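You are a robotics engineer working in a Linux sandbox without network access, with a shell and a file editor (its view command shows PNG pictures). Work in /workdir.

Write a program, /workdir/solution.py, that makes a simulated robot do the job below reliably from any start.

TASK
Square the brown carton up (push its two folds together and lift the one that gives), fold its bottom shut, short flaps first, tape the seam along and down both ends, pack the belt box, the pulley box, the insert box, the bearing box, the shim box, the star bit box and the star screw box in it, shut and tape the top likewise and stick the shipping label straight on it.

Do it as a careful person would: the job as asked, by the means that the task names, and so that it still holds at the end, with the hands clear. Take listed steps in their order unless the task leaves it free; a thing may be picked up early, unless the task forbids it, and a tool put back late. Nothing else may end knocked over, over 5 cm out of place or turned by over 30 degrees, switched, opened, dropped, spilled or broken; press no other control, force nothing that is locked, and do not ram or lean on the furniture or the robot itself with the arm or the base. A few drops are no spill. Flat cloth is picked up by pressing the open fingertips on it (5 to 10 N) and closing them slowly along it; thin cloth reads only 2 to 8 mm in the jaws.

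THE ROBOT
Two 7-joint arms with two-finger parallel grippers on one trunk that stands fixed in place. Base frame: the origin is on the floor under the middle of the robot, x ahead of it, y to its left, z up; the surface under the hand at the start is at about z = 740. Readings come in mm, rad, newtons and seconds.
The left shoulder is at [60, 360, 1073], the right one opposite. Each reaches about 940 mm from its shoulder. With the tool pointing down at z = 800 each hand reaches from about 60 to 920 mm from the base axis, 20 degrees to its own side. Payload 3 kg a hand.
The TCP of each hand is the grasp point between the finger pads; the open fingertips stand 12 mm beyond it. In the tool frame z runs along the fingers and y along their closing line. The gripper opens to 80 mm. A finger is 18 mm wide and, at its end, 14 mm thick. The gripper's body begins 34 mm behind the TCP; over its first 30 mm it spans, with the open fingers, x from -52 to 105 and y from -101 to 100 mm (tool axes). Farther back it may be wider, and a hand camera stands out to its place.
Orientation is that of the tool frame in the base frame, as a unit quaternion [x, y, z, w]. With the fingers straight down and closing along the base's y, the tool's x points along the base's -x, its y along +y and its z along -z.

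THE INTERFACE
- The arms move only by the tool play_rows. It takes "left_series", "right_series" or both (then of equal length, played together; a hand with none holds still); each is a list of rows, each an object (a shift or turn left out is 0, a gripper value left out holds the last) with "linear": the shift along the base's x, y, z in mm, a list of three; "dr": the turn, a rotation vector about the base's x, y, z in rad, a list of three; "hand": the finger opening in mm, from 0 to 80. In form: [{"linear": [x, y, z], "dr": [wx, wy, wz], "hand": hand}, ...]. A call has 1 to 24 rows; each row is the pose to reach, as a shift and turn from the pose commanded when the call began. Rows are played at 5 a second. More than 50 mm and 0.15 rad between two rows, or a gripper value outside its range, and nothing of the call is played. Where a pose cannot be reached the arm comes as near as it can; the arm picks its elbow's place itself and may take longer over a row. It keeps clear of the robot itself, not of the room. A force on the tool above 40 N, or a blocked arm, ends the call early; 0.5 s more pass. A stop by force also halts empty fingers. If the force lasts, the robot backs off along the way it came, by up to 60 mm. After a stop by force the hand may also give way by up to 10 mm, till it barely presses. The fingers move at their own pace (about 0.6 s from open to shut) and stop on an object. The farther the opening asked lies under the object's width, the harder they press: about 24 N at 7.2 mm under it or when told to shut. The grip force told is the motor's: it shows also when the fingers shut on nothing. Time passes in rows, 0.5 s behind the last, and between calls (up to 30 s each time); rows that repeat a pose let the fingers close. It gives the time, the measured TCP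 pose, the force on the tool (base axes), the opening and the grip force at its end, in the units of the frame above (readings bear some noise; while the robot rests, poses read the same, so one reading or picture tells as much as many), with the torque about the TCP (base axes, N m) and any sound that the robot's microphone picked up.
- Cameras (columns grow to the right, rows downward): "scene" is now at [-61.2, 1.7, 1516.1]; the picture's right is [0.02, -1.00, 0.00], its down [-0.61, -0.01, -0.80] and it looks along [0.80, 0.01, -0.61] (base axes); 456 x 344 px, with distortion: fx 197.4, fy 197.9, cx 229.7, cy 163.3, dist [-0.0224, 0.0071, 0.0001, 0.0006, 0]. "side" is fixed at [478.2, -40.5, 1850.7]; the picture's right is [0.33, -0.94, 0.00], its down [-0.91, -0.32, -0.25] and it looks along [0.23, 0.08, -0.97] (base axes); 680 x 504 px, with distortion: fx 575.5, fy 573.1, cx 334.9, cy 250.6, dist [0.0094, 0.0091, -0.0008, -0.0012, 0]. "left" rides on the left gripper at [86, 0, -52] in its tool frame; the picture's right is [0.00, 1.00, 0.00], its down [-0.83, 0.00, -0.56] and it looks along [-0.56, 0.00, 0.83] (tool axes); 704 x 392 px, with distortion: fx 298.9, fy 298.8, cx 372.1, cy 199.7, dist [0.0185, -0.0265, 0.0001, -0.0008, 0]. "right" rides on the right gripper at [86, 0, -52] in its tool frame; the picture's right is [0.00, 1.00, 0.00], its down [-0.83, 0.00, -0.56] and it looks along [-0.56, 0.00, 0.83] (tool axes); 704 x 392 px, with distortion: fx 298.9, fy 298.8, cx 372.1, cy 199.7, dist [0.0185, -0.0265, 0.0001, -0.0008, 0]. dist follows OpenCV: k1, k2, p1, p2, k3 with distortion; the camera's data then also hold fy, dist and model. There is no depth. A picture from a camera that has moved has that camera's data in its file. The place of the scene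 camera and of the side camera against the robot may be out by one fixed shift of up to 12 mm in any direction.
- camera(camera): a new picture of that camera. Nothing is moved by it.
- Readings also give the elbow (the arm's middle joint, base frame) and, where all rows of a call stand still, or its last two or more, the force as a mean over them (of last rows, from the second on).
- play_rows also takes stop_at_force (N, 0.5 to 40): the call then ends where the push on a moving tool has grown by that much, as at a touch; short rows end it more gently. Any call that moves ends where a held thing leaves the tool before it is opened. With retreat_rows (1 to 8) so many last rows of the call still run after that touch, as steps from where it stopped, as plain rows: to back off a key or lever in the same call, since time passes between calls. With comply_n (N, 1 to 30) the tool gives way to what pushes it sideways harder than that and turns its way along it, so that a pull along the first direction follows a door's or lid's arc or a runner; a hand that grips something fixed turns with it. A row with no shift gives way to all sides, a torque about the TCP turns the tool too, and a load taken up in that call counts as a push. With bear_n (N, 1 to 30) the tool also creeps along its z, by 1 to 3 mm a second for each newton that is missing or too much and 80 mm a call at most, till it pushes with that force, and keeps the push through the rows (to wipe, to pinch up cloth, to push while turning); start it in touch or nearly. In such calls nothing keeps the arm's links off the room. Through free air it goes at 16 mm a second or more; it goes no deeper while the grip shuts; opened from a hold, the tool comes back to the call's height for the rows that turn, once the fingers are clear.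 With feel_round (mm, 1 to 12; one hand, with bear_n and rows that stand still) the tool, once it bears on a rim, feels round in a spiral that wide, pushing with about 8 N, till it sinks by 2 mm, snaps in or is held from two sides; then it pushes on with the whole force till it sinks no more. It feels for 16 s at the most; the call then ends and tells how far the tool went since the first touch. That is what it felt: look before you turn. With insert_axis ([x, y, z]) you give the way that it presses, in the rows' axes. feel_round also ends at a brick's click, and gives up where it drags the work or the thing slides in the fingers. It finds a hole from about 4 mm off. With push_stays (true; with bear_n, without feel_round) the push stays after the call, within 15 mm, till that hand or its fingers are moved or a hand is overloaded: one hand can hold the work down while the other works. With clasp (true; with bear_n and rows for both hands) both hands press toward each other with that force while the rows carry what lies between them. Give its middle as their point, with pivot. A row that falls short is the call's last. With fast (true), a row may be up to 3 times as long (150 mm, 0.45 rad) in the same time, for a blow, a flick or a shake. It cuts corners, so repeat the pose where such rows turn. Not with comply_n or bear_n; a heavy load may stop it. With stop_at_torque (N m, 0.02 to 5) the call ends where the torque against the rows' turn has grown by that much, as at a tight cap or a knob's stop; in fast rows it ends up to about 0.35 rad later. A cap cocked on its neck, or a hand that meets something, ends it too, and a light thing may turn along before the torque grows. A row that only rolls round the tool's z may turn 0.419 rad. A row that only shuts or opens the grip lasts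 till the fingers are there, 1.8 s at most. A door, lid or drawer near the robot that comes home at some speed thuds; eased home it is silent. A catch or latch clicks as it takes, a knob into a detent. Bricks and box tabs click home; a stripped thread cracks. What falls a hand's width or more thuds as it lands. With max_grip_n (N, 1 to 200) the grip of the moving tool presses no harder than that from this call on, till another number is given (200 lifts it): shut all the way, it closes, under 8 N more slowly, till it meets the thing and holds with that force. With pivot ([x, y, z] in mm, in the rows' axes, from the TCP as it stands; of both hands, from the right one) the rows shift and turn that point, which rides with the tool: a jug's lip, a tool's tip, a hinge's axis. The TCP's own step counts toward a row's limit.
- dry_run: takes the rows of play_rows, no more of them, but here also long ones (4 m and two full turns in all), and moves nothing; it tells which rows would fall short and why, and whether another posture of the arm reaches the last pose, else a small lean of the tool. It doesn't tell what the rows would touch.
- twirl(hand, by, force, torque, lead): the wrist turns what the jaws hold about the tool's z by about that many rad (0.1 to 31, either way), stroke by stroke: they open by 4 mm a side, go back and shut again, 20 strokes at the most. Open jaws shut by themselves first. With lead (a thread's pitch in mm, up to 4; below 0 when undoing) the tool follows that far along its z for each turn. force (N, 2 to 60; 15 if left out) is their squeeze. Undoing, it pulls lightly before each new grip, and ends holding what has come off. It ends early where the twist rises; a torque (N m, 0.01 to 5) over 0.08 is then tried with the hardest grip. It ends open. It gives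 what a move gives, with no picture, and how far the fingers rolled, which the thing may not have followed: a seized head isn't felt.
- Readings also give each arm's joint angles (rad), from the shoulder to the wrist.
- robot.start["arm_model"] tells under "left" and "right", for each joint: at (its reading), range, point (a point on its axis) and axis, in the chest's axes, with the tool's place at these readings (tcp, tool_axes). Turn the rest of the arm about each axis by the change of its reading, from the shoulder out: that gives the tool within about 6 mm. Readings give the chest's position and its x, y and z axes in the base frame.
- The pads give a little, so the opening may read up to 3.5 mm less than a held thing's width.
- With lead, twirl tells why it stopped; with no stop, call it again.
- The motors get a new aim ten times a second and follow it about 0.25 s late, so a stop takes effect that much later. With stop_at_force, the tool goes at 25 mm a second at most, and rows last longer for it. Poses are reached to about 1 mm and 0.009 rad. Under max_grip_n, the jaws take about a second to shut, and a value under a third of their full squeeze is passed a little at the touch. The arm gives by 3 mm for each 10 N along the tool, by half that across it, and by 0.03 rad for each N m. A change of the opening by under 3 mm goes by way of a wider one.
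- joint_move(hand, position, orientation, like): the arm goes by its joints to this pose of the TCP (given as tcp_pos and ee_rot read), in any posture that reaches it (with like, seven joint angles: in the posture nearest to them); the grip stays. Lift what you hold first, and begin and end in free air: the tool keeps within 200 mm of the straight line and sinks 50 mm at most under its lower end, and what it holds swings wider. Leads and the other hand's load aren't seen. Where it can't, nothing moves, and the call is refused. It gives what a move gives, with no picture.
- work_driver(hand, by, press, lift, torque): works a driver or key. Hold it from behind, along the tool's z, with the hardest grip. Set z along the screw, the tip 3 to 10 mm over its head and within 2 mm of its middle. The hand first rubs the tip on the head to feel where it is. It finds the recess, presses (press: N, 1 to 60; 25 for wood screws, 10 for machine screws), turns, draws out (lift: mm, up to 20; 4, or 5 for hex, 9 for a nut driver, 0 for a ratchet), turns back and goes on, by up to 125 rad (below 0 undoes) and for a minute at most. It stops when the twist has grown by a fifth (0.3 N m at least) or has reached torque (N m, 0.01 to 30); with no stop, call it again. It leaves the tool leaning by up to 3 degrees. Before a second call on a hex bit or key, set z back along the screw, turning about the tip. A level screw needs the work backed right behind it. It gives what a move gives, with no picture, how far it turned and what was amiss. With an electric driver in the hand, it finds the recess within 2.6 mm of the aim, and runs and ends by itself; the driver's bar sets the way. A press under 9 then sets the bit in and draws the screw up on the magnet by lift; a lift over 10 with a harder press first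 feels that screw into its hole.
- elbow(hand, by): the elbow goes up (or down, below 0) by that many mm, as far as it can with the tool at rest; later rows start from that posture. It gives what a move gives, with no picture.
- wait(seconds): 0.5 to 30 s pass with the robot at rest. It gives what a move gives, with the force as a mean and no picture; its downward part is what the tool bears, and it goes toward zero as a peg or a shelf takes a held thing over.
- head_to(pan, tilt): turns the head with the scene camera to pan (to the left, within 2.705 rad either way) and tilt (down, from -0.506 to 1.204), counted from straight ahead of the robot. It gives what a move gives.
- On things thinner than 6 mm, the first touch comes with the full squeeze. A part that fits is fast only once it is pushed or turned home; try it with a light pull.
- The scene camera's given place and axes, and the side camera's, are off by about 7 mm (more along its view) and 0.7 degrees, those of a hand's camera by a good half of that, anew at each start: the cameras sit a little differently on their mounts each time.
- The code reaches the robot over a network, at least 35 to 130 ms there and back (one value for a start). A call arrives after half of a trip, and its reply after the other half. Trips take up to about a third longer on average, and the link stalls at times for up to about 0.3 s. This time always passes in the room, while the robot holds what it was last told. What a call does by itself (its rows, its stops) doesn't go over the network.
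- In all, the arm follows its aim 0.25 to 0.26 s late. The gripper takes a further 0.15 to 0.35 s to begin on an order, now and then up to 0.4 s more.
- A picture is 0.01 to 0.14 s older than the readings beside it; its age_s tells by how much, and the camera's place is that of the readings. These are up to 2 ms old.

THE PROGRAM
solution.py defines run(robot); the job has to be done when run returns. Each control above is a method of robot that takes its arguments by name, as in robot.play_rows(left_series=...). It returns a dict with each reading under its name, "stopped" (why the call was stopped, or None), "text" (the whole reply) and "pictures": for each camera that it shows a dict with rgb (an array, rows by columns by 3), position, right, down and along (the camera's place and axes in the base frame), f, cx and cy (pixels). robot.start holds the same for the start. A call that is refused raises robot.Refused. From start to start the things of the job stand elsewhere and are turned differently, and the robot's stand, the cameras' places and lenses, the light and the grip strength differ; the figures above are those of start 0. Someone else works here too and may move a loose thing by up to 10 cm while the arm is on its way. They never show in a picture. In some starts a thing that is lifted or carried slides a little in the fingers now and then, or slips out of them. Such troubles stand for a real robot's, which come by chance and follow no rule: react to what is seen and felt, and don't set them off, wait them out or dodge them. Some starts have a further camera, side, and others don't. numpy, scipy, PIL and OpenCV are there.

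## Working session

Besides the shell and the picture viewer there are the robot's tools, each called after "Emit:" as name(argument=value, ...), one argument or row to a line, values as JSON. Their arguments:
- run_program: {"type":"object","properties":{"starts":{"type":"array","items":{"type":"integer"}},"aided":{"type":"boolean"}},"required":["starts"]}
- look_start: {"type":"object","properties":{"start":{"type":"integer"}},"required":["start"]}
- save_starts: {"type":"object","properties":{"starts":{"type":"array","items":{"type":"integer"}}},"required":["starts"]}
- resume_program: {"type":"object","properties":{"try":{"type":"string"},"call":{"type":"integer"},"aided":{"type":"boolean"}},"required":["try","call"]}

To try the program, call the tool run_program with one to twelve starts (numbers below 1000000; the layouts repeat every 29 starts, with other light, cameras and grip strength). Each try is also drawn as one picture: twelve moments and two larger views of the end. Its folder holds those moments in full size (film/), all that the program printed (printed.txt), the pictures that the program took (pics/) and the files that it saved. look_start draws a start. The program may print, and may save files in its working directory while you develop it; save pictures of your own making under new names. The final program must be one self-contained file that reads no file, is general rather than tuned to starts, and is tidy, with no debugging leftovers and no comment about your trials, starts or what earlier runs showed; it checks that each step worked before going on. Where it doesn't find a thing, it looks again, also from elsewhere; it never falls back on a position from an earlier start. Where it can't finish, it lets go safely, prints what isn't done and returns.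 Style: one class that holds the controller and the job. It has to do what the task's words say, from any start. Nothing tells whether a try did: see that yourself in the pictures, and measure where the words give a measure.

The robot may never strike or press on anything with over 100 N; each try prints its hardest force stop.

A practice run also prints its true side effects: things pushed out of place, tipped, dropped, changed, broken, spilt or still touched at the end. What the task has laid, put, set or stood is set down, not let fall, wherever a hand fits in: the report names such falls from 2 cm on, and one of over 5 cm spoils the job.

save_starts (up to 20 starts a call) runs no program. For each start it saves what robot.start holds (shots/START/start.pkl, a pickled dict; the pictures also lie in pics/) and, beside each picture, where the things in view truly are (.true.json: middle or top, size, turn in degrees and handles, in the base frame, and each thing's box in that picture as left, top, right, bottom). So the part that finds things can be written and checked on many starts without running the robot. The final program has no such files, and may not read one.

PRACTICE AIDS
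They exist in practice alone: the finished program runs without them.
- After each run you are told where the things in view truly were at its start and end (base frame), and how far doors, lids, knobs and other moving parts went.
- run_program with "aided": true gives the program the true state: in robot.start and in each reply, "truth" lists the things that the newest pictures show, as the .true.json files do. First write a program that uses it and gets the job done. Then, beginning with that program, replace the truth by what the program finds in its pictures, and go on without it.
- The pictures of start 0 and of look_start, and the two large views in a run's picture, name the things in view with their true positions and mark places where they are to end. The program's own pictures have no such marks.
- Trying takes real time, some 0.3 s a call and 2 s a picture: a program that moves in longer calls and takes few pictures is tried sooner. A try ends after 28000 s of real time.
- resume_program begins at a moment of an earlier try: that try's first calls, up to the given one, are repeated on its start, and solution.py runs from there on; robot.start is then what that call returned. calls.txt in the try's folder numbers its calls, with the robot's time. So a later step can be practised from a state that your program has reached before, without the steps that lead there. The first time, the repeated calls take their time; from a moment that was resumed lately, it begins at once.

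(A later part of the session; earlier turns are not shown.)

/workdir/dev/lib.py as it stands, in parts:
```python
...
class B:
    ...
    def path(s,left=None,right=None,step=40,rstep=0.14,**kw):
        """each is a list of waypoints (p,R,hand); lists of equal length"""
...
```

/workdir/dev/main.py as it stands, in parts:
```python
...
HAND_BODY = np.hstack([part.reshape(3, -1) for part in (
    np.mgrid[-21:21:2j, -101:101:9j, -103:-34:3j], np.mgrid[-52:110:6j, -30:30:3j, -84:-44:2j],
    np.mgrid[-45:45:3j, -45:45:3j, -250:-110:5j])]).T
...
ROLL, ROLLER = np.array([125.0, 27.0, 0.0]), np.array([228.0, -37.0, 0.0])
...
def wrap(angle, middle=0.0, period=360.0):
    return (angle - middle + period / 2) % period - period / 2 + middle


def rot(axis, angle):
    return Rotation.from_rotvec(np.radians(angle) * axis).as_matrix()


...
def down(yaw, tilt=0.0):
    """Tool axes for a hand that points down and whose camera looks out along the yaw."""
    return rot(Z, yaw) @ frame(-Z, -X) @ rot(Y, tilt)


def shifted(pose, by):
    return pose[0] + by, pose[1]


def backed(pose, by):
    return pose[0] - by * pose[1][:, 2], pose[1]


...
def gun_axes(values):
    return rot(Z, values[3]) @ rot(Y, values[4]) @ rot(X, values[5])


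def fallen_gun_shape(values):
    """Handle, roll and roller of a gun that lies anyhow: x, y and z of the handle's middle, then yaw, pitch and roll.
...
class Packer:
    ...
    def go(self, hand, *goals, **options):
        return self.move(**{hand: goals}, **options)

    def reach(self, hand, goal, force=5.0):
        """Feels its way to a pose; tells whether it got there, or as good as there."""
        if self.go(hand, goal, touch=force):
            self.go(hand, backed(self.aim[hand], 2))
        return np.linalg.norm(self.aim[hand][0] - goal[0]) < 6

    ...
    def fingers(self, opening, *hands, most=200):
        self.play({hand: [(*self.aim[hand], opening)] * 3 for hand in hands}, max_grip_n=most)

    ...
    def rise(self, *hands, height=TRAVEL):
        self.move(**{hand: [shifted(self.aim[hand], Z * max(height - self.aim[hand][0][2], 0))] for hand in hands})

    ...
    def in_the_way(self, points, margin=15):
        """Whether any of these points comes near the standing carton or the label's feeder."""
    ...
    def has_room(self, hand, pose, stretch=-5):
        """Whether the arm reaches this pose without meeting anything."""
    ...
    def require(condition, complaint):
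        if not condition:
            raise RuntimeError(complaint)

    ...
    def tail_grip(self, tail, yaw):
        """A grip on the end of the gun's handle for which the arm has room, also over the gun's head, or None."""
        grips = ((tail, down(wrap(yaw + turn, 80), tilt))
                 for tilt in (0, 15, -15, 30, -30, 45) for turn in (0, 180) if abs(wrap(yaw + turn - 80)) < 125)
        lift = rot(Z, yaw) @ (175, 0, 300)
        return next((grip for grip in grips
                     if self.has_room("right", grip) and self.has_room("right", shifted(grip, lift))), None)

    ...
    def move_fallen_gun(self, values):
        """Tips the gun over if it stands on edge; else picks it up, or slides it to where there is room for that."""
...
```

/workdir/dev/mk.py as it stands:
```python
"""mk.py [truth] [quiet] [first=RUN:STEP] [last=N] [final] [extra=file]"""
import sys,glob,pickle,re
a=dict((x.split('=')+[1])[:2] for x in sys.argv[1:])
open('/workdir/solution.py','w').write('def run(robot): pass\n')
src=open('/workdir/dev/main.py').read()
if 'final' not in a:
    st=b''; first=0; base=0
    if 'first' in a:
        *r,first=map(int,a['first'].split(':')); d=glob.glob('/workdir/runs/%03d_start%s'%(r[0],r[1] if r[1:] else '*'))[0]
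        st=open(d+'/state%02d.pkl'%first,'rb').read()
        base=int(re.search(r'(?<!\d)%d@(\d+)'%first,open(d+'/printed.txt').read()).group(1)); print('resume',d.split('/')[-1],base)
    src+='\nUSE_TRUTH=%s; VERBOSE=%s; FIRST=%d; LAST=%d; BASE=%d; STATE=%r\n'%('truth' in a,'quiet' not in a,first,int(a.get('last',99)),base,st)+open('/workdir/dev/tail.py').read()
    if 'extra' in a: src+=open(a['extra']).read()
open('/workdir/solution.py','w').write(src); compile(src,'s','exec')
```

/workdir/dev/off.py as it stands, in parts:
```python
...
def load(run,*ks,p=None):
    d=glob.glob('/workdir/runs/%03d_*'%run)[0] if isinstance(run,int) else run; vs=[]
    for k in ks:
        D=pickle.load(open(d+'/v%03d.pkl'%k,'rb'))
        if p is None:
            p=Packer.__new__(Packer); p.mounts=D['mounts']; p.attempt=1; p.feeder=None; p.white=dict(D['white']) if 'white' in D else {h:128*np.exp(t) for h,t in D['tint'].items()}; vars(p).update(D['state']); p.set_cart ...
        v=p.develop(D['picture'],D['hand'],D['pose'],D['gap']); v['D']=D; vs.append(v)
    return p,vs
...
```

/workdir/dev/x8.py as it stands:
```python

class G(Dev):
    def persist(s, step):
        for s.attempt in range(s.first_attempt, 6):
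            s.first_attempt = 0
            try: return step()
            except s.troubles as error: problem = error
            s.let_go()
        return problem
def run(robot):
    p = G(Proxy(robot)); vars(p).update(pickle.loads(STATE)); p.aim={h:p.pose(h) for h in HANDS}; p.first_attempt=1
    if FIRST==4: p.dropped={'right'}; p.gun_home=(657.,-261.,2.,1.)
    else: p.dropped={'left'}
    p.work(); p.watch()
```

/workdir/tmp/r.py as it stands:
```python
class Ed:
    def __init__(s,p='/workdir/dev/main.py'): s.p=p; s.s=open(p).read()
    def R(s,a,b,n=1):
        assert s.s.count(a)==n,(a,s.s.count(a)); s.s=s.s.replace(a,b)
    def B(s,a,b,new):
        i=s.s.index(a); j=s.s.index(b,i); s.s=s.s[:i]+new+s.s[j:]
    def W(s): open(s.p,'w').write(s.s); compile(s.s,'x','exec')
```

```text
truly, at the start (base frame, mm): belt box middle [710.0, 320.0, 754.0], turned -92.0 degrees; brown carton inside top [680.0, 130.0, 823.0], turned -90.0 degrees; pulley box middle [800.0, 310.0, 755.0], turned -86.0 degrees; insert box middle [625.0, 315.0, 751.0], turned -87.0 degrees; bearing box middle [640.0, 415.0, 754.0], turned -95.0 degrees; shim box middle [885.0, 340.0, 750.0], turned -88.0 degrees; star bit box middle [805.0, 415.0, 750.0], turned -94.0 degrees; star screw box middle [725.0, 420.0, 751.0], turned -84.0 degrees; shipping label middle [845.0, -380.0, 815.0], turned -90.0 degrees; red tape gun middle [744.0, -241.0, 769.0], turned 2.0 degrees; brown carton right bottom flap middle [638.0, -60.0, 745.0], turned to -0.0 degrees (shut 90.0, open 0.0); brown carton back bottom flap middle [634.0, -30.0, 751.0], turned to 0.0 degrees (shut 90.0, open 0.0); brown carton back wall middle [725.0, -30.0, 751.0], turned to 178.0 degrees (shut 90.0, open 0.0); brown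 carton back top flap middle [816.0, -30.0, 751.0], turned to 0.0 degrees (shut 90.0, open 0.0); brown carton left bottom flap middle [638.0, 160.0, 748.0], turned to 0.0 degrees (shut 90.0, open 0.0); brown carton front bottom flap middle [634.0, 130.0, 742.0], turned to 0.0 degrees (shut 90.0, open 0.0)
truly, at the end (base frame, mm): brown carton middle [650.0, -88.0, 792.0], turned 169.0 degrees; belt box middle [658.0, -37.0, 757.0], turned 79.0 degrees; brown carton inside top [665.0, -8.0, 748.0], turned 169.0 degrees; pulley box middle [671.0, 36.0, 758.0], turned -10.0 degrees; insert box middle [657.0, -42.0, 782.0], turned 80.0 degrees; bearing box middle [670.0, 33.0, 787.0], turned -100.0 degrees; shim box middle [656.0, -43.0, 803.0], turned 169.0 degrees; star bit box middle [670.0, 29.0, 811.0], turned -100.0 degrees; star screw box middle [657.0, -42.0, 824.0], turned 79.0 degrees; shipping label middle [614.0, -36.0, 845.0], turned -101.0 degrees; brown carton front top flap middle [657.0, -48.0, 843.0], turned to 90.0 degrees (shut 90.0, open 0.0); brown carton back top flap middle [670.0, 33.0, 843.0], turned to 89.8 degrees (shut 90.0, open 0.0); brown carton right top flap middle [594.0, 7.0, 839.0], turned to 89.7 degrees (shut 90.0, open 0.0); brown carton back wall middle [678.0, 73.0, 792.0], turned to 91.1 degrees (shut 90.0, open 0.0); brown carton left top flap middle [733.0, -22.0, 839.0], turned to 89.7 degrees (shut 90.0, open 0.0); brown carton right wall middle [554.0, 14.0, 792.0], turned to 88.9 degrees (shut 90.0, open 0.0)
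truly, parts that move: brown carton right bottom flap turns from 90 (shut) to 0 (open) degrees: -0 at the start, -6.2 to 95.1 on the way, 89.7 at the end; brown carton back bottom flap turns from 90 (shut) to 0 (open) degrees: 0 at the start, -42.9 to 90.3 on the way, 90 at the end; brown carton back wall turns from 90 (shut) to 0 (open) degrees: 178 at the start, 90.3 to 178 on the way, 91.1 at the end; brown carton back top flap turns from 90 (shut) to 0 (open) degrees: 0 at the start, -88.9 to 90.3 on the way, 89.8 at the end; brown carton left bottom flap turns from 90 (shut) to 0 (open) degrees: 0 at the start, -6.7 to 95.2 on the way, 89.7 at the end; brown carton front bottom flap turns from 90 (shut) to 0 (open) degrees: 0 at the start, -41.9 to 90.3 on the way, 90 at the end; brown carton left wall turns from 90 (shut) to 0 (open) degrees: 2 at the start, 2 to 135 on the way, 88.9 at the end; brown carton left top flap turns from 90 (shut) to 0 (open) degrees: 0 at the start, -36.9 to 95.4 on the way, 89.7 at the end
0@0 1@53 2@74 3@101 4@119 5@202 6@226 7@254 8@274 9@293 10@313 11@332 12@352 13@371 14@391 15@408 16@428 17@507 The carton is packed, taped and labelled.
100@565

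start 19: the program ran to its end; ended at 1156 s after 643 calls; force stops 0; side effects: none; picture: runs/114_start19/film.png
truly, at the start (base frame, mm): brown carton middle [725.0, 130.0, 742.0], turned -90.0 degrees; belt box middle [710.0, 320.0, 754.0], turned -92.0 degrees; brown carton inside top [680.0, 130.0, 823.0], turned -90.0 degrees; pulley box middle [800.0, 310.0, 755.0], turned -86.0 degrees; insert box middle [625.0, 315.0, 751.0], turned -87.0 degrees; bearing box middle [640.0, 415.0, 754.0], turned -95.0 degrees; shim box middle [885.0, 340.0, 750.0], turned -88.0 degrees; star bit box middle [805.0, 415.0, 750.0], turned -94.0 degrees; star screw box middle [725.0, 420.0, 751.0], turned -84.0 degrees; shipping label middle [845.0, -380.0, 815.0], turned -90.0 degrees; brown carton back bottom flap middle [634.0, -30.0, 751.0], turned to 0.0 degrees (shut 90.0, open 0.0); brown carton left bottom flap middle [638.0, 160.0, 748.0], turned to 0.0 degrees (shut 90.0, open 0.0); brown carton right bottom flap middle [638.0, -60.0, 745.0], turned to -0.0 degrees (shut 90.0, open 0.0); brown carton front bottom flap middle [634.0, 130.0, 742.0], turned to 0.0 degrees (shut 90.0, open 0.0); brown carton left wall middle [725.0, 160.0, 748.0], turned to 2.0 degrees (shut 90.0, open 0.0); brown carton back wall middle [725.0, -30.0, 751.0], turned to 178.0 degrees (shut 90.0, open 0.0)
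truly, at the end (base frame, mm): brown carton middle [648.0, -91.0, 792.0], turned 167.0 degrees; belt box middle [656.0, -40.0, 757.0], turned 77.0 degrees; brown carton inside top [666.0, -11.0, 748.0], turned 167.0 degrees; pulley box middle [673.0, 32.0, 758.0], turned -13.0 degrees; insert box middle [656.0, -46.0, 782.0], turned 77.0 degrees; bearing box middle [673.0, 29.0, 787.0], turned 77.0 degrees; shim box middle [656.0, -46.0, 803.0], turned 167.0 degrees; star bit box middle [672.0, 23.0, 811.0], turned -103.0 degrees; star screw box middle [657.0, -46.0, 824.0], turned 77.0 degrees; shipping label middle [615.0, -38.0, 845.0], turned -103.0 degrees; brown carton back top flap middle [675.0, 29.0, 843.0], turned to 89.8 degrees (shut 90.0, open 0.0); brown carton front top flap middle [657.0, -51.0, 843.0], turned to 90.0 degrees (shut 90.0, open 0.0); brown carton right top flap middle [597.0, 5.0, 839.0], turned to 89.7 degrees (shut 90.0, open 0.0); brown carton back wall middle [684.0, 69.0, 792.0], turned to 90.1 degrees (shut 90.0, open 0.0); brown carton left top flap middle [735.0, -27.0, 839.0], turned to 89.7 degrees (shut 90.0, open 0.0); brown carton right wall middle [557.0, 14.0, 792.0], turned to 89.9 degrees (shut 90.0, open 0.0)
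truly, parts that move: brown carton back bottom flap turns from 90 (shut) to 0 (open) degrees: 0 at the start, -42 to 90.3 on the way, 89.9 at the end; brown carton left bottom flap turns from 90 (shut) to 0 (open) degrees: 0 at the start, -6.6 to 94.6 on the way, 89.7 at the end; brown carton right bottom flap turns from 90 (shut) to 0 (open) degrees: -0 at the start, -6.1 to 94.8 on the way, 89.7 at the end; brown carton front bottom flap turns from 90 (shut) to 0 (open) degrees: 0 at the start, -43.4 to 90.3 on the way, 90 at the end; brown carton left wall turns from 90 (shut) to 0 (open) degrees: 2 at the start, 2 to 135 on the way, 89.9 at the end; brown carton back wall turns from 90 (shut) to 0 (open) degrees: 178 at the start, 89.9 to 178 on the way, 90.1 at the end; brown carton left top flap turns from 90 (shut) to 0 (open) degrees: 0 at the start, -36.9 to 95.1 on the way, 89.7 at the end; brown carton right wall turns from 90 (shut) to 0 (open) degrees: 2 at the start, 2 to 135 on the way, 89.9 at the end
0@0 1@53 2@74 3@101 4@119   #131 take_gun:973 ['stopped in row 9 (right hand): the held thing left the tool; the commanded pose is now the measured one']
FAIL the bottom's tape RuntimeError('stopped in row 9 (right hand): the held thing left the tool; the commanded pose is now the measured one') [('seal', 1173), ('take_gun', 973), ('go', 289), ('move', 260)] #131
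again 4@136    gun v29 [ 643.1 -279.   769.5    6.1   -1.4    1.1] 0 #150
5@236 6@260 7@288 8@308 9@327 10@347   #361 pack:1350 ['heard: thud']
  #362 pack:1355 ['stopped in row 3 (left hand): the held thing left the tool; the commanded pose is now the measured one']
FAIL packing the bearing box RuntimeError('stopped in row 3 (left hand): the held thing left the tool; the commanded pose is now the measured one') [('<lambda>', 1479), ('pack', 1355), ('go', 289), ('move', 260)] #362
again 10@367    box v61 (44, 44, 28) [715.2 207.4  75.6   1. ] 0 #382
11@401 12@424 13@443 14@463 15@480 16@500 17@585 The carton is packed, taped and labelled.
100@643
```

```bash
cd /workdir; grep -n "^4[5-9][0-9] \|^50[0-5] " runs/114_start146/log.txt | sed -n '8,60p' | cut -c1-230; ls runs/114_start146 | head -5; ls runs/114_start146/pics | tail -30 | tr '\n' ' '; grep "^49[89] \|^50[0-2] " runs/114_start146/joints.txt; cat dev/off.py | head -40
```

```text
453:458 press:312 t868 [627.5  -3.  859.1] F[-2.8  0.8 14.8] g30.4 | [ 683.7 -249.8  953.6] F[ 0.1 -0.1 -4.2] g22.0 Tz0.22 
454:459 start_tape:1107 t870 [627.3  -3.  861.3] F[ 0.6 -2.8  5.1] g30.1 | [ 784.6 -128.5  978.5] F[ 1.1  2.4 -0.6] g0.0 Tz-0.00 ['stopped in row 9 (right hand): the held thing left the tool; the commanded pose is now the measured
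455:460 open_idle_fingers:1455 t871 [627.4  -3.1 861.3] F[-0.8  0.4  5.3] g30.1 | [ 783.7 -130.7  978.7] F[ 0.1  0.  -0.3] g15.7 Tz-0.01 
456:461 withdraw:1460 t873 [617.3  -1.5 896.2] F[ 0.3 -0.5  1.4] g29.7 | [ 780.8 -149.8  996. ] F[-0.4 -0.9  0.5] g15.7 Tz-0.02 
457:462 withdraw:1461 t874 [ 616.8   -0.4 1066.2] F[-0.6 -0.1 -0.2] g29.8 | [ 780.6 -151.  1061.3] F[-0.4 -0.7  0. ] g15.7 Tz-0.02 
458:463 park:324 t878 [ 560.7  330.3 1099.2] F[ 0.  -0.2 -0.4] g29.8 | [ 780.8 -150.9 1061.2] F[ 0.1 -0.1 -1.2] g15.7 Tz-0.01 
459:464 park:324 t882 [ 560.3  329.8 1099.9] F[ 0.6 -0.9  0.5] g29.8 | [ 560.2 -330.  1100.5] F[-0.2  0.4  0.1] g15.7 Tz-0.02 
462:465 watch:816 t884 [ 681.   145.6 1070.7] F[0.2 0.9 0.3] g80.2 | [ 625.3 -158.4 1068.3] F[ 0.  -0.7  0.9] g79.9 Tz0.02 
463:466 look:407 t885 [ 680.6  145.8 1070.2] F[-0.3 -0.  -0. ] g80.2 | [ 625.2 -158.9 1068.1] F[-0.1 -0.3 -0.1] g79.9 Tz0.02 
464:468 look:407 t886 [ 680.6  145.8 1070.2] F[ 0.1  0.  -0. ] g80.2 | [ 625.2 -158.9 1068.1] F[ 0.1 -0.2 -0.1] g79.9 Tz0.01 
466:470 survey:546 t889 [ 680.4  146.2 1070.3] F[ 0.7 -0.3 -0.2] g80.2 | [ 737.6 -399.1 1100. ] F[-0.3 -0.1 -1. ] g79.9 Tz0.01 
467:471 look:407 t890 [ 680.4  146.2 1070.3] F[0.1 0.2 0.1] g80.2 | [ 737.6 -399.2 1100. ] F[-0.1  0.2  0. ] g79.9 Tz0.04 
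468:473 survey:546 t895 [ 680.4  146.1 1070.4] F[ 0.1 -0.5 -0.1] g80.2 | [ 679.  -200.8 1099.1] F[-0.2 -0.1  0.4] g79.9 Tz0.02 
469:474 look:407 t896 [ 680.4  146.1 1070.3] F[ 0.1 -0.1  0.1] g80.2 | [ 679.  -200.7 1099.2] F[-0.  0. -0.] g79.9 Tz-0.00 
470:476 survey:546 t898 [ 680.5  146.2 1070.3] F[0.  0.  0.1] g80.2 | [ 680.  -299.3 1119.4] F[0.2 0.3 0.6] g79.9 Tz0.04 
471:477 look:407 t899 [ 680.6  146.2 1070.2] F[ 0.2 -0.   0.1] g80.2 | [ 680.  -299.4 1119.5] F[-0.1 -0.3  0.1] g79.9 Tz0.00 
473:479 slide:354 t904 [ 680.3  146.2 1070.3] F[-0.3 -0.1  0.3] g80.2 | [ 790.2 -157.4  859.5] F[-0.7 -0.5  0.9] g0.4 Tz0.03 
474:480 slide:355 t907 [ 680.5  146.2 1070.2] F[-0.1  0.4  0.2] g80.2 | [ 792.9 -150.3  812.3] F[0.2 0.2 0.7] g0.4 Tz0.01 ["stopped in row 2 (right hand): the force on the tool changed by as much as was asked; the commanded pose n
475:481 press:312 t908 [ 680.6  146.1 1070.2] F[0.2 0.2 0. ] g80.2 | [ 793.  -150.3  812.5] F[-0.1  0.2 -0.2] g0.4 Tz0.00 
476:482 press:316 t909 [ 680.3  146.2 1070.4] F[-0.9 -0.4  0.5] g80.2 | [ 793.4 -150.2  812.2] F[-2.8  0.   7.5] g0.4 Tz0.01 
477:483 press:312 t910 [ 680.3  146.2 1070.4] F[-0.1  0.  -0.1] g80.2 | [ 793.4 -150.2  812.2] F[-3.  -0.2  7.6] g0.4 Tz0.03 
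478:484 press:316 t911 [ 680.2  146.3 1070.4] F[ 0.8  0.3 -0.8] g80.2 | [ 794.  -149.9  812.4] F[-1.2  0.6 11.5] g0.4 Tz0.02 
479:485 press:312 t912 [ 680.2  146.2 1070.4] F[ 0.1 -0.2 -0.1] g80.2 | [ 794.  -149.9  812.4] F[-1.9  1.4 11.6] g0.4 Tz0.03 
480:486 press:316 t913 [ 680.1  146.2 1070.5] F[ 0.   0.  -0.1] g80.2 | [ 794.  -149.9  812.4] F[-3.3  0.1 12.1] g0.4 Tz0.03 
481:487 press:312 t914 [ 680.1  146.2 1070.5] F[-0.1 -0.1  0. ] g80.2 | [ 794.  -149.9  812.4] F[-4.1  0.6 13.8] g0.4 Tz-0.04 
482:488 slide:357 t923 [ 680.3  146.4 1070.4] F[ 0.2  0.9 -0.8] g80.2 | [ 723.6 -334.1  812. ] F[ 1.9  4.1 12.3] g0.4 Tz-0.03 
483:489 slide:358 t925 [ 680.7  146.1 1070.1] F[ 1.  -0.6  0.4] g80.2 | [ 703.9 -366.  1047.9] F[ 0.5  0.1 -0.1] g0.4 Tz-0.03 
484:490 survey:546 t927 [ 680.6  146.2 1070.1] F[-0.2  1.1 -0.3] g80.2 | [ 741.1 -400.8 1100.5] F[0.3 0.8 0.3] g80.0 Tz-0.00 
485:491 look:407 t928 [ 680.6  146.3 1070.2] F[ 0.  -0.1  0. ] g80.2 | [ 740.9 -401.2 1100.4] F[-0.2  0.1  0. ] g80.0 Tz-0.03 
486:493 survey:546 t932 [ 680.6  146.  1070.2] F[-1.1 -0.9 -0.4] g80.2 | [ 680.7 -200.4 1099. ] F[-0.2  0.6 -0.8] g80.0 Tz-0.03 
487:494 look:407 t933 [ 680.6  146.1 1070.2] F[-0.1 -0.3  0. ] g80.2 | [ 680.7 -200.3 1098.7] F[-0.2 -0.2  0.3] g80.0 Tz-0.04 
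488:496 survey:546 t935 [ 680.7  146.2 1070.2] F[ 0.  -0.5  0.2] g80.2 | [ 681.5 -300.6 1120.3] F[0.8 0.4 0.5] g80.0 Tz0.02 
489:497 look:407 t936 [ 680.6  146.2 1070.2] F[0.  0.1 0.2] g80.2 | [ 681.4 -300.7 1120.3] F[ 0.1  0.1 -0.1] g80.0 Tz0.01 
491:499 dangle_gun:1036 t941 [ 680.7  146.6 1070.2] F[-0.2  0.6  0.5] g80.2 | [ 743.7 -176.8  816.7] F[-0.2 -0.3 -0.3] g59.9 Tz0.02 
492:500 reach:293 t943 [ 680.5  146.5 1070.3] F[-0.2 -0.4  0.3] g80.2 | [ 747.3 -162.   793. ] F[-0.6  1.1  2.2] g59.9 Tz0.08 ["stopped in row 2 (right hand): the force on the tool changed by as much as was asked; the commanded po
493:501 reach:294 t944 [ 680.6  146.2 1070.2] F[-0.2  0.4  0.3] g80.2 | [ 747.5 -165.9  794. ] F[-0.4  0.2  1.4] g59.9 Tz-0.05 
494:502 withdraw:1460 t945 [ 680.6  146.2 1070.1] F[ 0.2  0.5 -0.8] g80.2 | [ 745.2 -175.7  832. ] F[-0.8  0.8 -0.6] g59.9 Tz0.00 
495:503 withdraw:1461 t947 [ 680.7  146.1 1070.1] F[-0.2  0.4 -0.7] g80.2 | [ 745.7 -177.2 1060.6] F[ 0.7  0.1 -0.2] g59.9 Tz0.02 
496:504 park:324 t949 [ 559.5  330.3 1100.1] F[-0.3  0.6  0.2] g80.2 | [ 745.7 -177.3 1060.6] F[-0.7  0.9 -1.3] g59.9 Tz-0.02 
497:505 park:324 t951 [ 559.6  329.7 1099.8] F[0.4 1.  0.5] g80.2 | [ 559.7 -330.2 1100.2] F[-0.9  0.5 -0.5] g59.9 Tz-0.04 
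calls.txt
film
film.png
joints.txt
log.txt
583_left.json 583_left.png 585_right.json 585_right.png 588_right.json 588_right.png 591_right.json 591_right.png 594_right.json 594_right.png 604_left.json 604_left.png 606_right.json 606_right.png 609_right.json 609_right.png 613_right.json 613_right.png 616_right.json 616_right.png 626_left.json 626_left.png 628_right.json 628_right.png 631_right.json 631_right.png 634_right.json 634_right.png 637_right.json 637_right.png 499 dangle_gun:1036 0.38 0.33 -0.06 1.62 0.02 1.18 -1.43 e[ 232.  300. 1344.] | 0.07 0.77 0.16 1.69 0.71 0.56 -1.70 e[ 337. -325. 1245.]
500 reach:293 0.38 0.33 -0.06 1.62 0.02 1.18 -1.43 e[ 232.  300. 1344.] | 0.10 0.83 0.16 1.64 0.70 0.53 -1.68 e[ 344. -316. 1226.]
501 reach:294 0.38 0.33 -0.06 1.62 0.02 1.18 -1.43 e[ 232.  300. 1344.] | 0.09 0.83 0.16 1.65 0.70 0.53 -1.69 e[ 345. -319. 1225.]
502 withdraw:1460 0.38 0.33 -0.06 1.62 0.02 1.18 -1.43 e[ 232.  300. 1344.] | 0.07 0.74 0.16 1.70 0.69 0.58 -1.67 e[ 331. -327. 1249.]
import sys,pickle,glob,types
sys.path.insert(0,'/workdir/dev')
from main import *
import main
np.set_printoptions(precision=1,suppress=True,linewidth=200)
def load(run,*ks,p=None):
    d=glob.glob('/workdir/runs/%03d_*'%run)[0] if isinstance(run,int) else run; vs=[]
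    for k in ks:
        D=pickle.load(open(d+'/v%03d.pkl'%k,'rb'))
        if p is None:
            p=Packer.__new__(Packer); p.mounts=D['mounts']; p.attempt=1; p.feeder=None; p.white=dict(D['white']) if 'white' in D else {h:128*np.exp(t) for h,t in D['tint'].items()}; vars(p).update(D['state']); p.set_carton(*p.centre[:2],p.yaw)
        v=p.develop(D['picture'],D['hand'],D['pose'],D['gap']); v['D']=D; vs.append(v)
    return p,vs
def draw(p,v,bodies,colour=None,scale=2,crop=True,pad=40):
    P=v['D']['picture']; im=cv2.undistort(P['rgb'],v['lens'],np.array(P['dist']))[:,:,::-1].copy()
    if colour: im=np.hstack([im,np.repeat((colour_map(v,colour)*200*(0.4+0.6*v['free']))[...,None],3,2).astype(np.uint8)])
    im=cv2.resize(im,None,fx=scale,fy=scale,interpolation=cv2.INTER_CUBIC); W=704*scale; parts=[im[:,:W].copy()]+([im[:,W:].copy()] if colour else [])
    if bodies is not None:
        o=(p.project(v,bodies)+0.5)*scale-0.5
        for q in parts:
            for c in o: cv2.polylines(q,[cv2.convexHull(np.round(np.clip(c,-5000,5000)*16).astype(np.int32))],True,(255,255,0),1,cv2.LINE_AA,shift=4)
        if crop:
            a=np.maximum(o.reshape(-1,2).min(0)-pad*scale,0).astype(int); b=(o.reshape(-1,2).max(0)+pad*scale).astype(int); parts=[q[a[1]:b[1],a[0]:b[0]] for q in parts]
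    return np.hstack(parts)
def show(ims,cols=1,f='/workdir/tmp/m.png'):
    w=max(i.shape[1] for i in ims); rows=[]
    for r in range(0,len(ims),cols):
        h=max(i.shape[0] for i in ims[r:r+cols]); R=np.zeros((h,w*cols,3),np.uint8)
        for j,i in enumerate(ims[r:r+cols]): R[:i.shape[0],j*w:j*w+i.shape[1]]=i
        rows.append(R)
    cv2.imwrite(f,np.vstack(rows))
```

View /workdir/runs/114_start146/film.png

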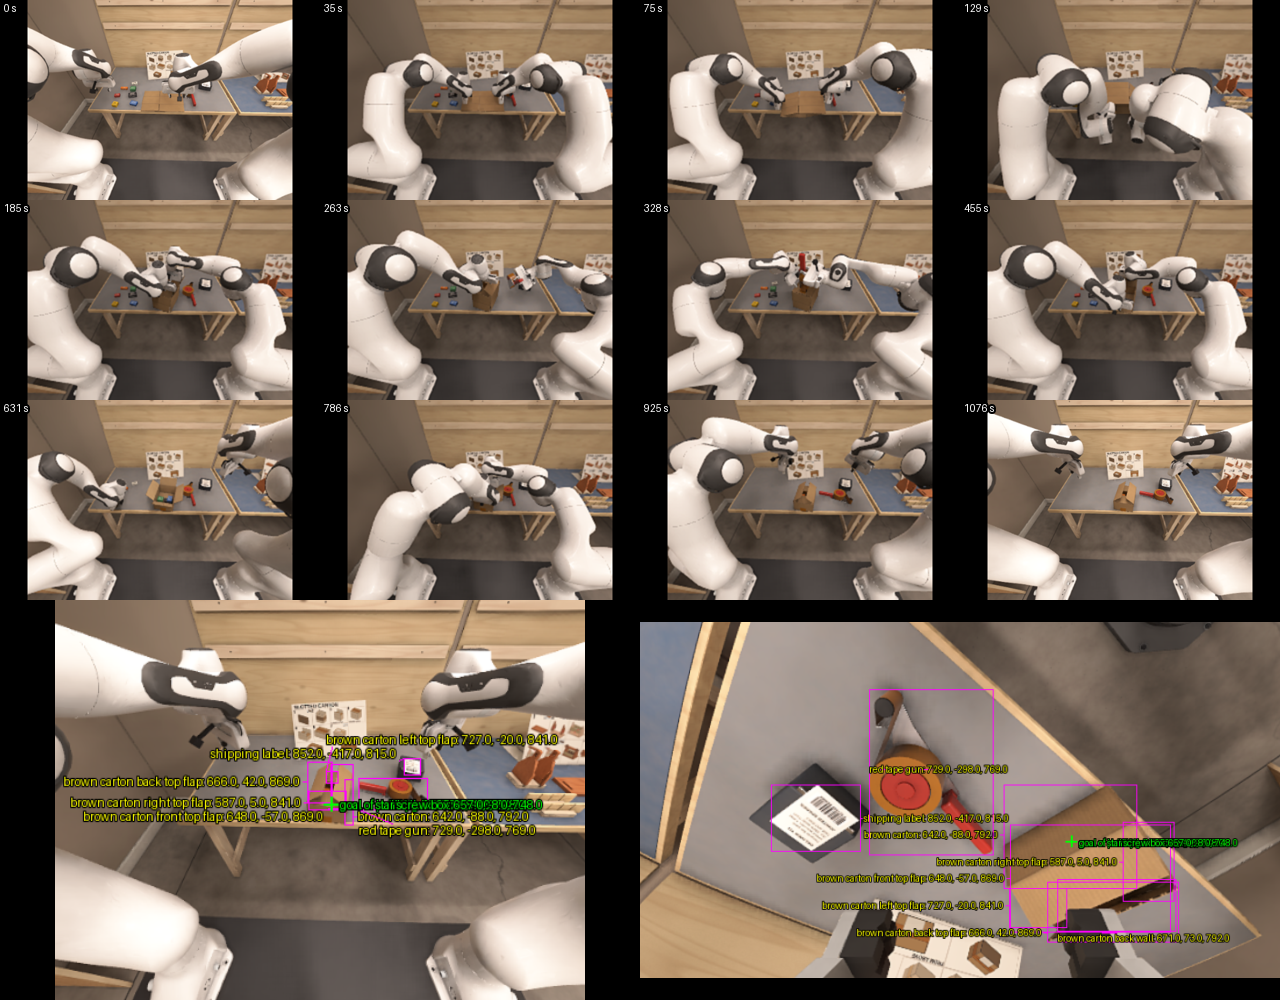

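```bash
cd /workdir; grep -H "right hand): the held thing left" runs/{09,10,11}*/log.txt | sed 's/runs\///; s/\/log.txt//' | awk '{print $1,$2,$3}' > /dev/null; grep -H "right hand): the held thing left" runs/{08,09,10,11}*/log.txt | sed -E 's/runs\/([^\/]*)\/log.txt:([0-9]+) ([a-z_]+):[0-9]+ t([0-9]+).*\| (\[[^]]*\]).*(row [0-9]+).*/\1 \2 \3 t\4 \5 \6/' ; cat > tmp/t.py <<'E'
import sys; sys.path.insert(0,'dev')
from off import *
p,vs=load('runs/114_start146',72,73,74)
val=np.array([737.2,-200.7,773.3,253.5,0.4,2.1]); p.feeder=np.array([852,-417,0,1.])
ahead=gun_axes(val)[:,0]; tail=val[:3]-48*ahead
g=p.tail_grip(tail,val[3]); print(g[0],g[1].round(2), p.flaps)
b=g[0]+HAND_BODY@g[1].T; l=(b-val[:3])@gun_axes(val); k=np.argsort(l[:,2])[:8]; print(l[k])
E
python3 tmp/t.py
```

```text
084_start1 89 stick_label t87 [620.3 -37.4 929.1] row 6
088_start31 220 put_back t427 [ 692.8 -265.4 1090.8] row 16
088_start33 434 take_gun t811 [ 690.9 -259.9  897.3] row 9
106_start12 491 take_gun t950 [ 697.2 -263.9  879.2] row 8
111_start116 141 start_tape t276 [ 735.9 -191.5 1042.6] row 9
114_start146 459 start_tape t870 [ 784.6 -128.5  978.5] row 9
114_start176 131 take_gun t276 [ 686.2 -262.2  930.8] row 11
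114_start19 131 take_gun t262 [ 695.3 -262.5  900.1] row 9
[ 750.8 -154.7  773.6] [[-0.2 -1.   0.1]
 [-0.8  0.3  0.5]
 [-0.5  0.  -0.9]] [112.  112.  117.9  63.3]
[[ 69.4  29.4 -17.2]
 [ 69.4  -0.6 -16.1]
 [ 69.4 -30.6 -15. ]
 [ 41.2  30.   -1.2]
 [ 41.2  -0.   -0.1]
 [ 41.2 -30.    1. ]
 [ 13.   30.6  14.8]
 [-12.9 101.6  15.5]]
```

```bash
cd /workdir; cat > tmp/e.py <<'E'
from r import Ed
e=Ed()
e.B('    def tail_grip(self','    def restore_gun','''    def tail_grip(self, tail, yaw):
        """A grip on the end of the gun's handle that keeps the hand off the gun and leaves room to lift it, or None."""
        ahead = rot(Z, yaw) @ X
        for tilt in (0, 15, -15, 30, -30, 45):
            for facing in wrap(yaw + np.array([0, 180]), 80):
                grip = tail, down(facing, tilt)
                body = HAND_BODY @ grip[1].T
                if (abs(facing - 80) < 125 and body[body @ ahead > 0, 2].min() > 20 and self.has_room("right", grip)
                        and self.has_room("right", shifted(grip, 175 * ahead + 300 * Z))):
                    return grip
        return None

''')
e.R('''        elif grip:
            self.dangle_gun(grip, values)
        else:
''','''        elif not (grip and self.dangle_gun(grip, values)):
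''')
e.R('''way = next((way for way in ways if not self.in_the_way(parts + way)''','''way = next((way for way in ways if np.linalg.norm(way) > 25 and not self.in_the_way(parts + way)''')
e.R('''        """Lets the gun hang from a light grip on its handle's end, turns its hub ahead and lays it down where it belongs."""
''','''        """Lets the gun hang from a light grip on its handle's end, turns its hub ahead and lays it down where it belongs.

        Tells whether the hand got to that grip."""
''')
e.R('''        self.require(self.reach("right", grip), "the fingers did not pass round the gun's handle")
        self.fingers(0, "right", most=10)
''','''        if not self.reach("right", grip):
            self.go("right", backed(grip, 100), shifted(backed(grip, 100), 200 * Z))
            return False
        self.fingers(0, "right", most=10)
''')
e.R('''        self.fingers(60, "right")
        self.rise("right")
''','''        self.fingers(60, "right")
        self.rise("right")
        return True
''')
e.W()
E
PYTHONPATH=tmp python3 tmp/e.py; cat > tmp/t.py <<'E'
import sys,time; sys.path.insert(0,'dev')
from off import *
p,vs=load('runs/114_start146',72)
p.flaps=np.array([87,87,51,51.])
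class P(Packer):
    def slide(s,hand,top,way,force): s.out='slide %s'%way[:2].round()
    def dangle_gun(s,grip,values): s.out='grip tilt %.0f'%np.degrees(np.arccos(-grip[1][2,2])); return True
    def tip_over(s,*a): s.out='tip'; return True
p.__class__=P
for feeder in ((852,-417),(757,-399),(724,-432)):
  p.feeder=np.array([*feeder,0,1.]); print(feeder)
  for roll in ((727,-332),(790,-170),(760,-250),(640,-250),(850,-240)):
    o=[]
    for yaw in range(0,360,30):
        val=np.array([0,0,770,yaw,0,0.]); val[:2]=roll-(gun_axes(val)@ROLL)[:2]
        if p.in_the_way(fallen_gun_shape(val).reshape(-1,3),-5): o.append('%d -'%yaw); continue
        t=time.time()
        try: p.move_fallen_gun(val); o.append('%d %s'%(yaw,p.out))
        except RuntimeError as e: o.append('%d NONE(%.0fs)'%(yaw,time.time()-t))
    print('  ',roll,'; '.join(o))
E
python3 tmp/t.py
```

```text
(852, -417)
   (727, -332) 0 -; 30 grip tilt 0; 60 grip tilt 0; 90 grip tilt 15; 120 slide [ -32. -103.]; 150 -; 180 slide [-47.  77.]; 210 slide [-62.   2.]; 240 slide [-17. -28.]; 270 slide [-17. -28.]; 300 grip tilt 0; 330 -
   (790, -170) 0 grip tilt 30; 30 grip tilt 15; 60 slide [-50. -25.]; 90 slide [-155.  -70.]; 120 slide [ -95. -265.]; 150 -; 180 slide [-110.  -40.]; 210 slide [-125. -160.]; 240 slide [ -80. -190.]; 270 -; 300 -; 330 slide [-95. -85.]
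   (760, -250) 0 grip tilt 0; 30 grip tilt 0; 60 slide [-20. -20.]; 90 -; 120 -; 150 slide [-140.   25.]; 180 slide [-80.  -5.]; 210 slide [-95. -80.]; 240 slide [ -50. -110.]; 270 -; 300 slide [-50. -80.]; 330 -
   (640, -250) 0 grip tilt 0; 30 grip tilt 0; 60 grip tilt 0; 90 grip tilt 0; 120 slide [ -35. -170.]; 150 slide [-20.  25.]; 180 grip tilt 0; 210 slide [ 25. -80.]; 240 -; 270 -; 300 slide [ -5. -65.]; 330 grip tilt 0
   (850, -240) 0 grip tilt 15; 30 grip tilt 30; 60 slide [-110.    0.]; 90 -; 120 slide [-155. -195.]; 150 slide [-230.   15.]; 180 slide [-170.    0.]; 210 slide [-185.  -90.]; 240 slide [-140. -120.]; 270 slide [-140. -120.]; 300 -; 330 slide [-155.  -15.]
(757, -399)
   (727, -332) 0 -; 30 -; 60 -; 90 -; 120 -; 150 -; 180 -; 210 -; 240 -; 270 -; 300 -; 330 -
   (790, -170) 0 grip tilt 30; 30 slide [-35. -25.]; 60 -; 90 -; 120 slide [-185. -235.]; 150 -; 180 slide [-110.  -40.]; 210 slide [-185. -160.]; 240 slide [-170. -175.]; 270 -; 300 -; 330 slide [-170.  -25.]
   (760, -250) 0 grip tilt 0; 30 grip tilt 30; 60 slide [-110.  -20.]; 90 -; 120 slide [-155. -155.]; 150 NONE(0s); 180 slide [-80.  10.]; 210 slide [-155.  -80.]; 240 slide [-140.  -95.]; 270 -; 300 -; 330 -
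   (640, -250) 0 grip tilt 0; 30 grip tilt 0; 60 grip tilt 0; 90 slide [-20. -65.]; 120 -; 150 NONE(0s); 180 grip tilt 0; 210 slide [-35. -80.]; 240 -; 270 -; 300 slide [-20. -65.]; 330 -
   (850, -240) 0 grip tilt 30; 30 -; 60 -; 90 slide [-230.  -75.]; 120 slide [-245. -165.]; 150 NONE(0s); 180 slide [-170.    0.]; 210 slide [-245.  -90.]; 240 slide [-230. -105.]; 270 -; 300 -; 330 slide [-230.   45.]
(724, -432)
   (727, -332) 0 -; 30 -; 60 -; 90 -; 120 -; 150 -; 180 -; 210 -; 240 -; 270 -; 300 -; 330 -
   (790, -170) 0 grip tilt 30; 30 slide [-80. -25.]; 60 slide [-185.  -25.]; 90 slide [-200. -190.]; 120 NONE(0s); 150 -; 180 slide [-110.  -40.]; 210 slide [-185. -160.]; 240 slide [-200. -175.]; 270 -; 300 -; 330 slide [ -20. -100.]
   (760, -250) 0 grip tilt 0; 30 slide [-50.  -5.]; 60 -; 90 -; 120 NONE(0s); 150 NONE(0s); 180 slide [-65. -35.]; 210 slide [-155.  -80.]; 240 slide [-170.  -95.]; 270 -; 300 -; 330 slide [ -5. -35.]
   (640, -250) 0 grip tilt 0; 30 grip tilt 0; 60 slide [-35.  -5.]; 90 -; 120 -; 150 NONE(0s); 180 grip tilt 0; 210 slide [-35. -80.]; 240 -; 270 -; 300 slide [-20. -65.]; 330 grip tilt 0
   (850, -240) 0 slide [-65.   0.]; 30 slide [-140.    0.]; 60 -; 90 slide [-260. -120.]; 120 NONE(0s); 150 NONE(0s); 180 slide [-155.  -45.]; 210 slide [-245.  -90.]; 240 slide [-260. -105.]; 270 slide [-245.  -90.]; 300 -; 330 slide [-65. -45.]
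```

```bash
cd /workdir; cat dev/x6.py; sed -i 's/if FIRST==4:/if FIRST in (4,16):/; s/p.gun_home=(657.,-261.,2.,1.)/p.gun_home=p.gun_home or (657.,-261.,2.,1.)/' dev/x8.py; python3 dev/mk.py quiet first=114:146:16 extra=dev/x8.py
```

```text
def drop(s,phase,u):
    s.take_gun(); way=s.gun_way(s.gun_home)
    if phase=='out': W=way
    if phase=='out' and u>2: W=[way[2],shifted(s.gun_pose((170,-50),72),-110*s.s),s.gun_pose((160,-37),77)]; u-=2
    elif phase=='out': W=way[::-1]; u=2-u
    if phase=='back': W=[way[2],shifted(s.gun_pose((0,35),55),-170*s.s),s.gun_pose((-175,35),65)]
    i=int(u); a,b=W[i],W[i+1]; f=u-i
    end=(a[0]+f*(b[0]-a[0]),Rotation.from_rotvec(f*Rotation.from_matrix(b[1]@a[1].T).as_rotvec()).as_matrix()@a[1])
    s.go('right',*W[:i+1],end,step=25)
    try: s.fingers(40,'right')
    except Exception as e: print(e)
    s.note_loss(); s.wait(2); s.let_go()
def run(robot):
    s = Dev(Proxy(robot)); s.stage=4; vars(s).update(pickle.loads(STATE)); s.aim={h:s.pose(h) for h in HANDS}
    for phase,u in DROPS:
        if phase: print('drop',phase,u); drop(s,phase,u)
        else: s.dropped.add('right')
        for k in range(1):
            try: s.restore_gun(); break
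            except s.troubles as e: s.let_go()
        else: return
        print('  ok @%d'%(s.robot.n+BASE))
DROPS=[(None,0),('out',2.15),('back',0.25),('back',0.9),('out',3.3),('out',2.6)]
resume 114_start146 439
```

Emit:
resume_program(
  try="114_start146",
  call=464,
)

```text
start 146: the program ran to its end; ended at 1330 s after 280 calls; force stops 0; side effects: pk label is still touched; picture: runs/115_start146/film.png
truly, at the start (base frame, mm): brown carton middle [668.0, 97.0, 742.0], turned -91.0 degrees; belt box middle [726.0, 313.0, 754.0], turned -77.0 degrees; brown carton inside top [623.0, 98.0, 823.0], turned -91.0 degrees; pulley box middle [816.0, 326.0, 755.0], turned -87.0 degrees; insert box middle [619.0, 280.0, 751.0], turned -105.0 degrees; bearing box middle [601.0, 445.0, 754.0], turned -100.0 degrees; shim box middle [912.0, 330.0, 750.0], turned -75.0 degrees; star bit box middle [831.0, 425.0, 750.0], turned -91.0 degrees; star screw box middle [720.0, 464.0, 751.0], turned -80.0 degrees; shipping label middle [852.0, -417.0, 815.0], turned -106.0 degrees; brown carton back bottom flap middle [575.0, -62.0, 751.0], turned to 0.0 degrees (shut 90.0, open 0.0); brown carton back wall middle [666.0, -63.0, 751.0], turned to 178.0 degrees (shut 90.0, open 0.0); brown carton front bottom flap middle [576.0, 98.0, 742.0], turned to 0.0 degrees (shut 90.0, open 0.0); brown carton left bottom flap middle [581.0, 128.0, 748.0], turned to 0.0 degrees (shut 90.0, open 0.0); brown carton back top flap middle [758.0, -63.0, 751.0], turned to 0.0 degrees (shut 90.0, open 0.0); brown carton left wall middle [668.0, 127.0, 748.0], turned to 2.0 degrees (shut 90.0, open 0.0)
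truly, at the end (base frame, mm): brown carton middle [643.0, -88.0, 792.0], turned 170.0 degrees; belt box middle [647.0, -35.0, 757.0], turned 80.0 degrees; brown carton inside top [658.0, -7.0, 748.0], turned 170.0 degrees; pulley box middle [663.0, 40.0, 758.0], turned -10.0 degrees; insert box middle [646.0, -42.0, 782.0], turned -11.0 degrees; bearing box middle [663.0, 37.0, 787.0], turned -100.0 degrees; shim box middle [646.0, -41.0, 803.0], turned 169.0 degrees; star bit box middle [661.0, 33.0, 811.0], turned -99.0 degrees; star screw box middle [646.0, -43.0, 824.0], turned 80.0 degrees; shipping label middle [640.0, -162.0, 1050.0], turned -101.0 degrees; brown carton front top flap middle [650.0, -48.0, 843.0], turned to 90.0 degrees (shut 90.0, open 0.0); brown carton back top flap middle [665.0, 33.0, 843.0], turned to 89.8 degrees (shut 90.0, open 0.0); brown carton right top flap middle [587.0, 5.0, 839.0], turned to 89.7 degrees (shut 90.0, open 0.0); brown carton left top flap middle [728.0, -20.0, 839.0], turned to 89.7 degrees (shut 90.0, open 0.0); brown carton back wall middle [672.0, 73.0, 792.0], turned to 90.1 degrees (shut 90.0, open 0.0); brown carton right wall middle [547.0, 13.0, 792.0], turned to 89.9 degrees (shut 90.0, open 0.0)
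truly, parts that move: brown carton back bottom flap turns from 90 (shut) to 0 (open) degrees: 0 at the start, -42.8 to 90.3 on the way, 90 at the end; brown carton back wall turns from 90 (shut) to 0 (open) degrees: 178 at the start, 45 to 178 on the way, 90.1 at the end; brown carton front bottom flap turns from 90 (shut) to 0 (open) degrees: 0 at the start, -41.9 to 90.3 on the way, 90 at the end; brown carton left bottom flap turns from 90 (shut) to 0 (open) degrees: 0 at the start, -6.8 to 96.3 on the way, 89.7 at the end; brown carton back top flap turns from 90 (shut) to 0 (open) degrees: 0 at the start, -87.7 to 90.3 on the way, 89.8 at the end; brown carton left wall turns from 90 (shut) to 0 (open) degrees: 2 at the start, 2 to 135 on the way, 89.9 at the end; brown carton left top flap turns from 90 (shut) to 0 (open) degrees: 0 at the start, -36.9 to 95.5 on the way, 89.7 at the end; brown carton front top flap turns from 90 (shut) to 0 (open) degrees: 0 at the start, -89.2 to 90.3 on the way, 90 at the end
again 16@439    gun v68 [788.1 -16.7 770.2 262.   -0.3  -1.3] 0 #453
   gun v71 [ 725.  -232.3  774.4  252.7    0.8    2.1] 0 #471
   gun v74 [ 663.4 -254.7  769.5    2.4   -1.    -1.5] 0 #491
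17@574 FAIL the label RuntimeError('the label does not lie straight on the carton') [('stick_label', 1452)] #632
again 17@634 FAIL the label RuntimeError('the shipping label was not found') [('stick_label', 1444), ('take_label', 1386)] #648
again 17@650 FAIL the label RuntimeError('the shipping label was not found') [('stick_label', 1444), ('take_label', 1386)] #664
again 17@666 FAIL the label RuntimeError('the shipping label was not found') [('stick_label', 1444), ('take_label', 1386)] #680
again 17@682 FAIL the label RuntimeError('the shipping label was not found') [('stick_label', 1444), ('take_label', 1386)] #696
again 17@698 FAIL the label RuntimeError('the shipping label was not found') [('stick_label', 1444), ('take_label', 1386)] #712
Stopped: the shipping label was not found. Not done: the label.
```

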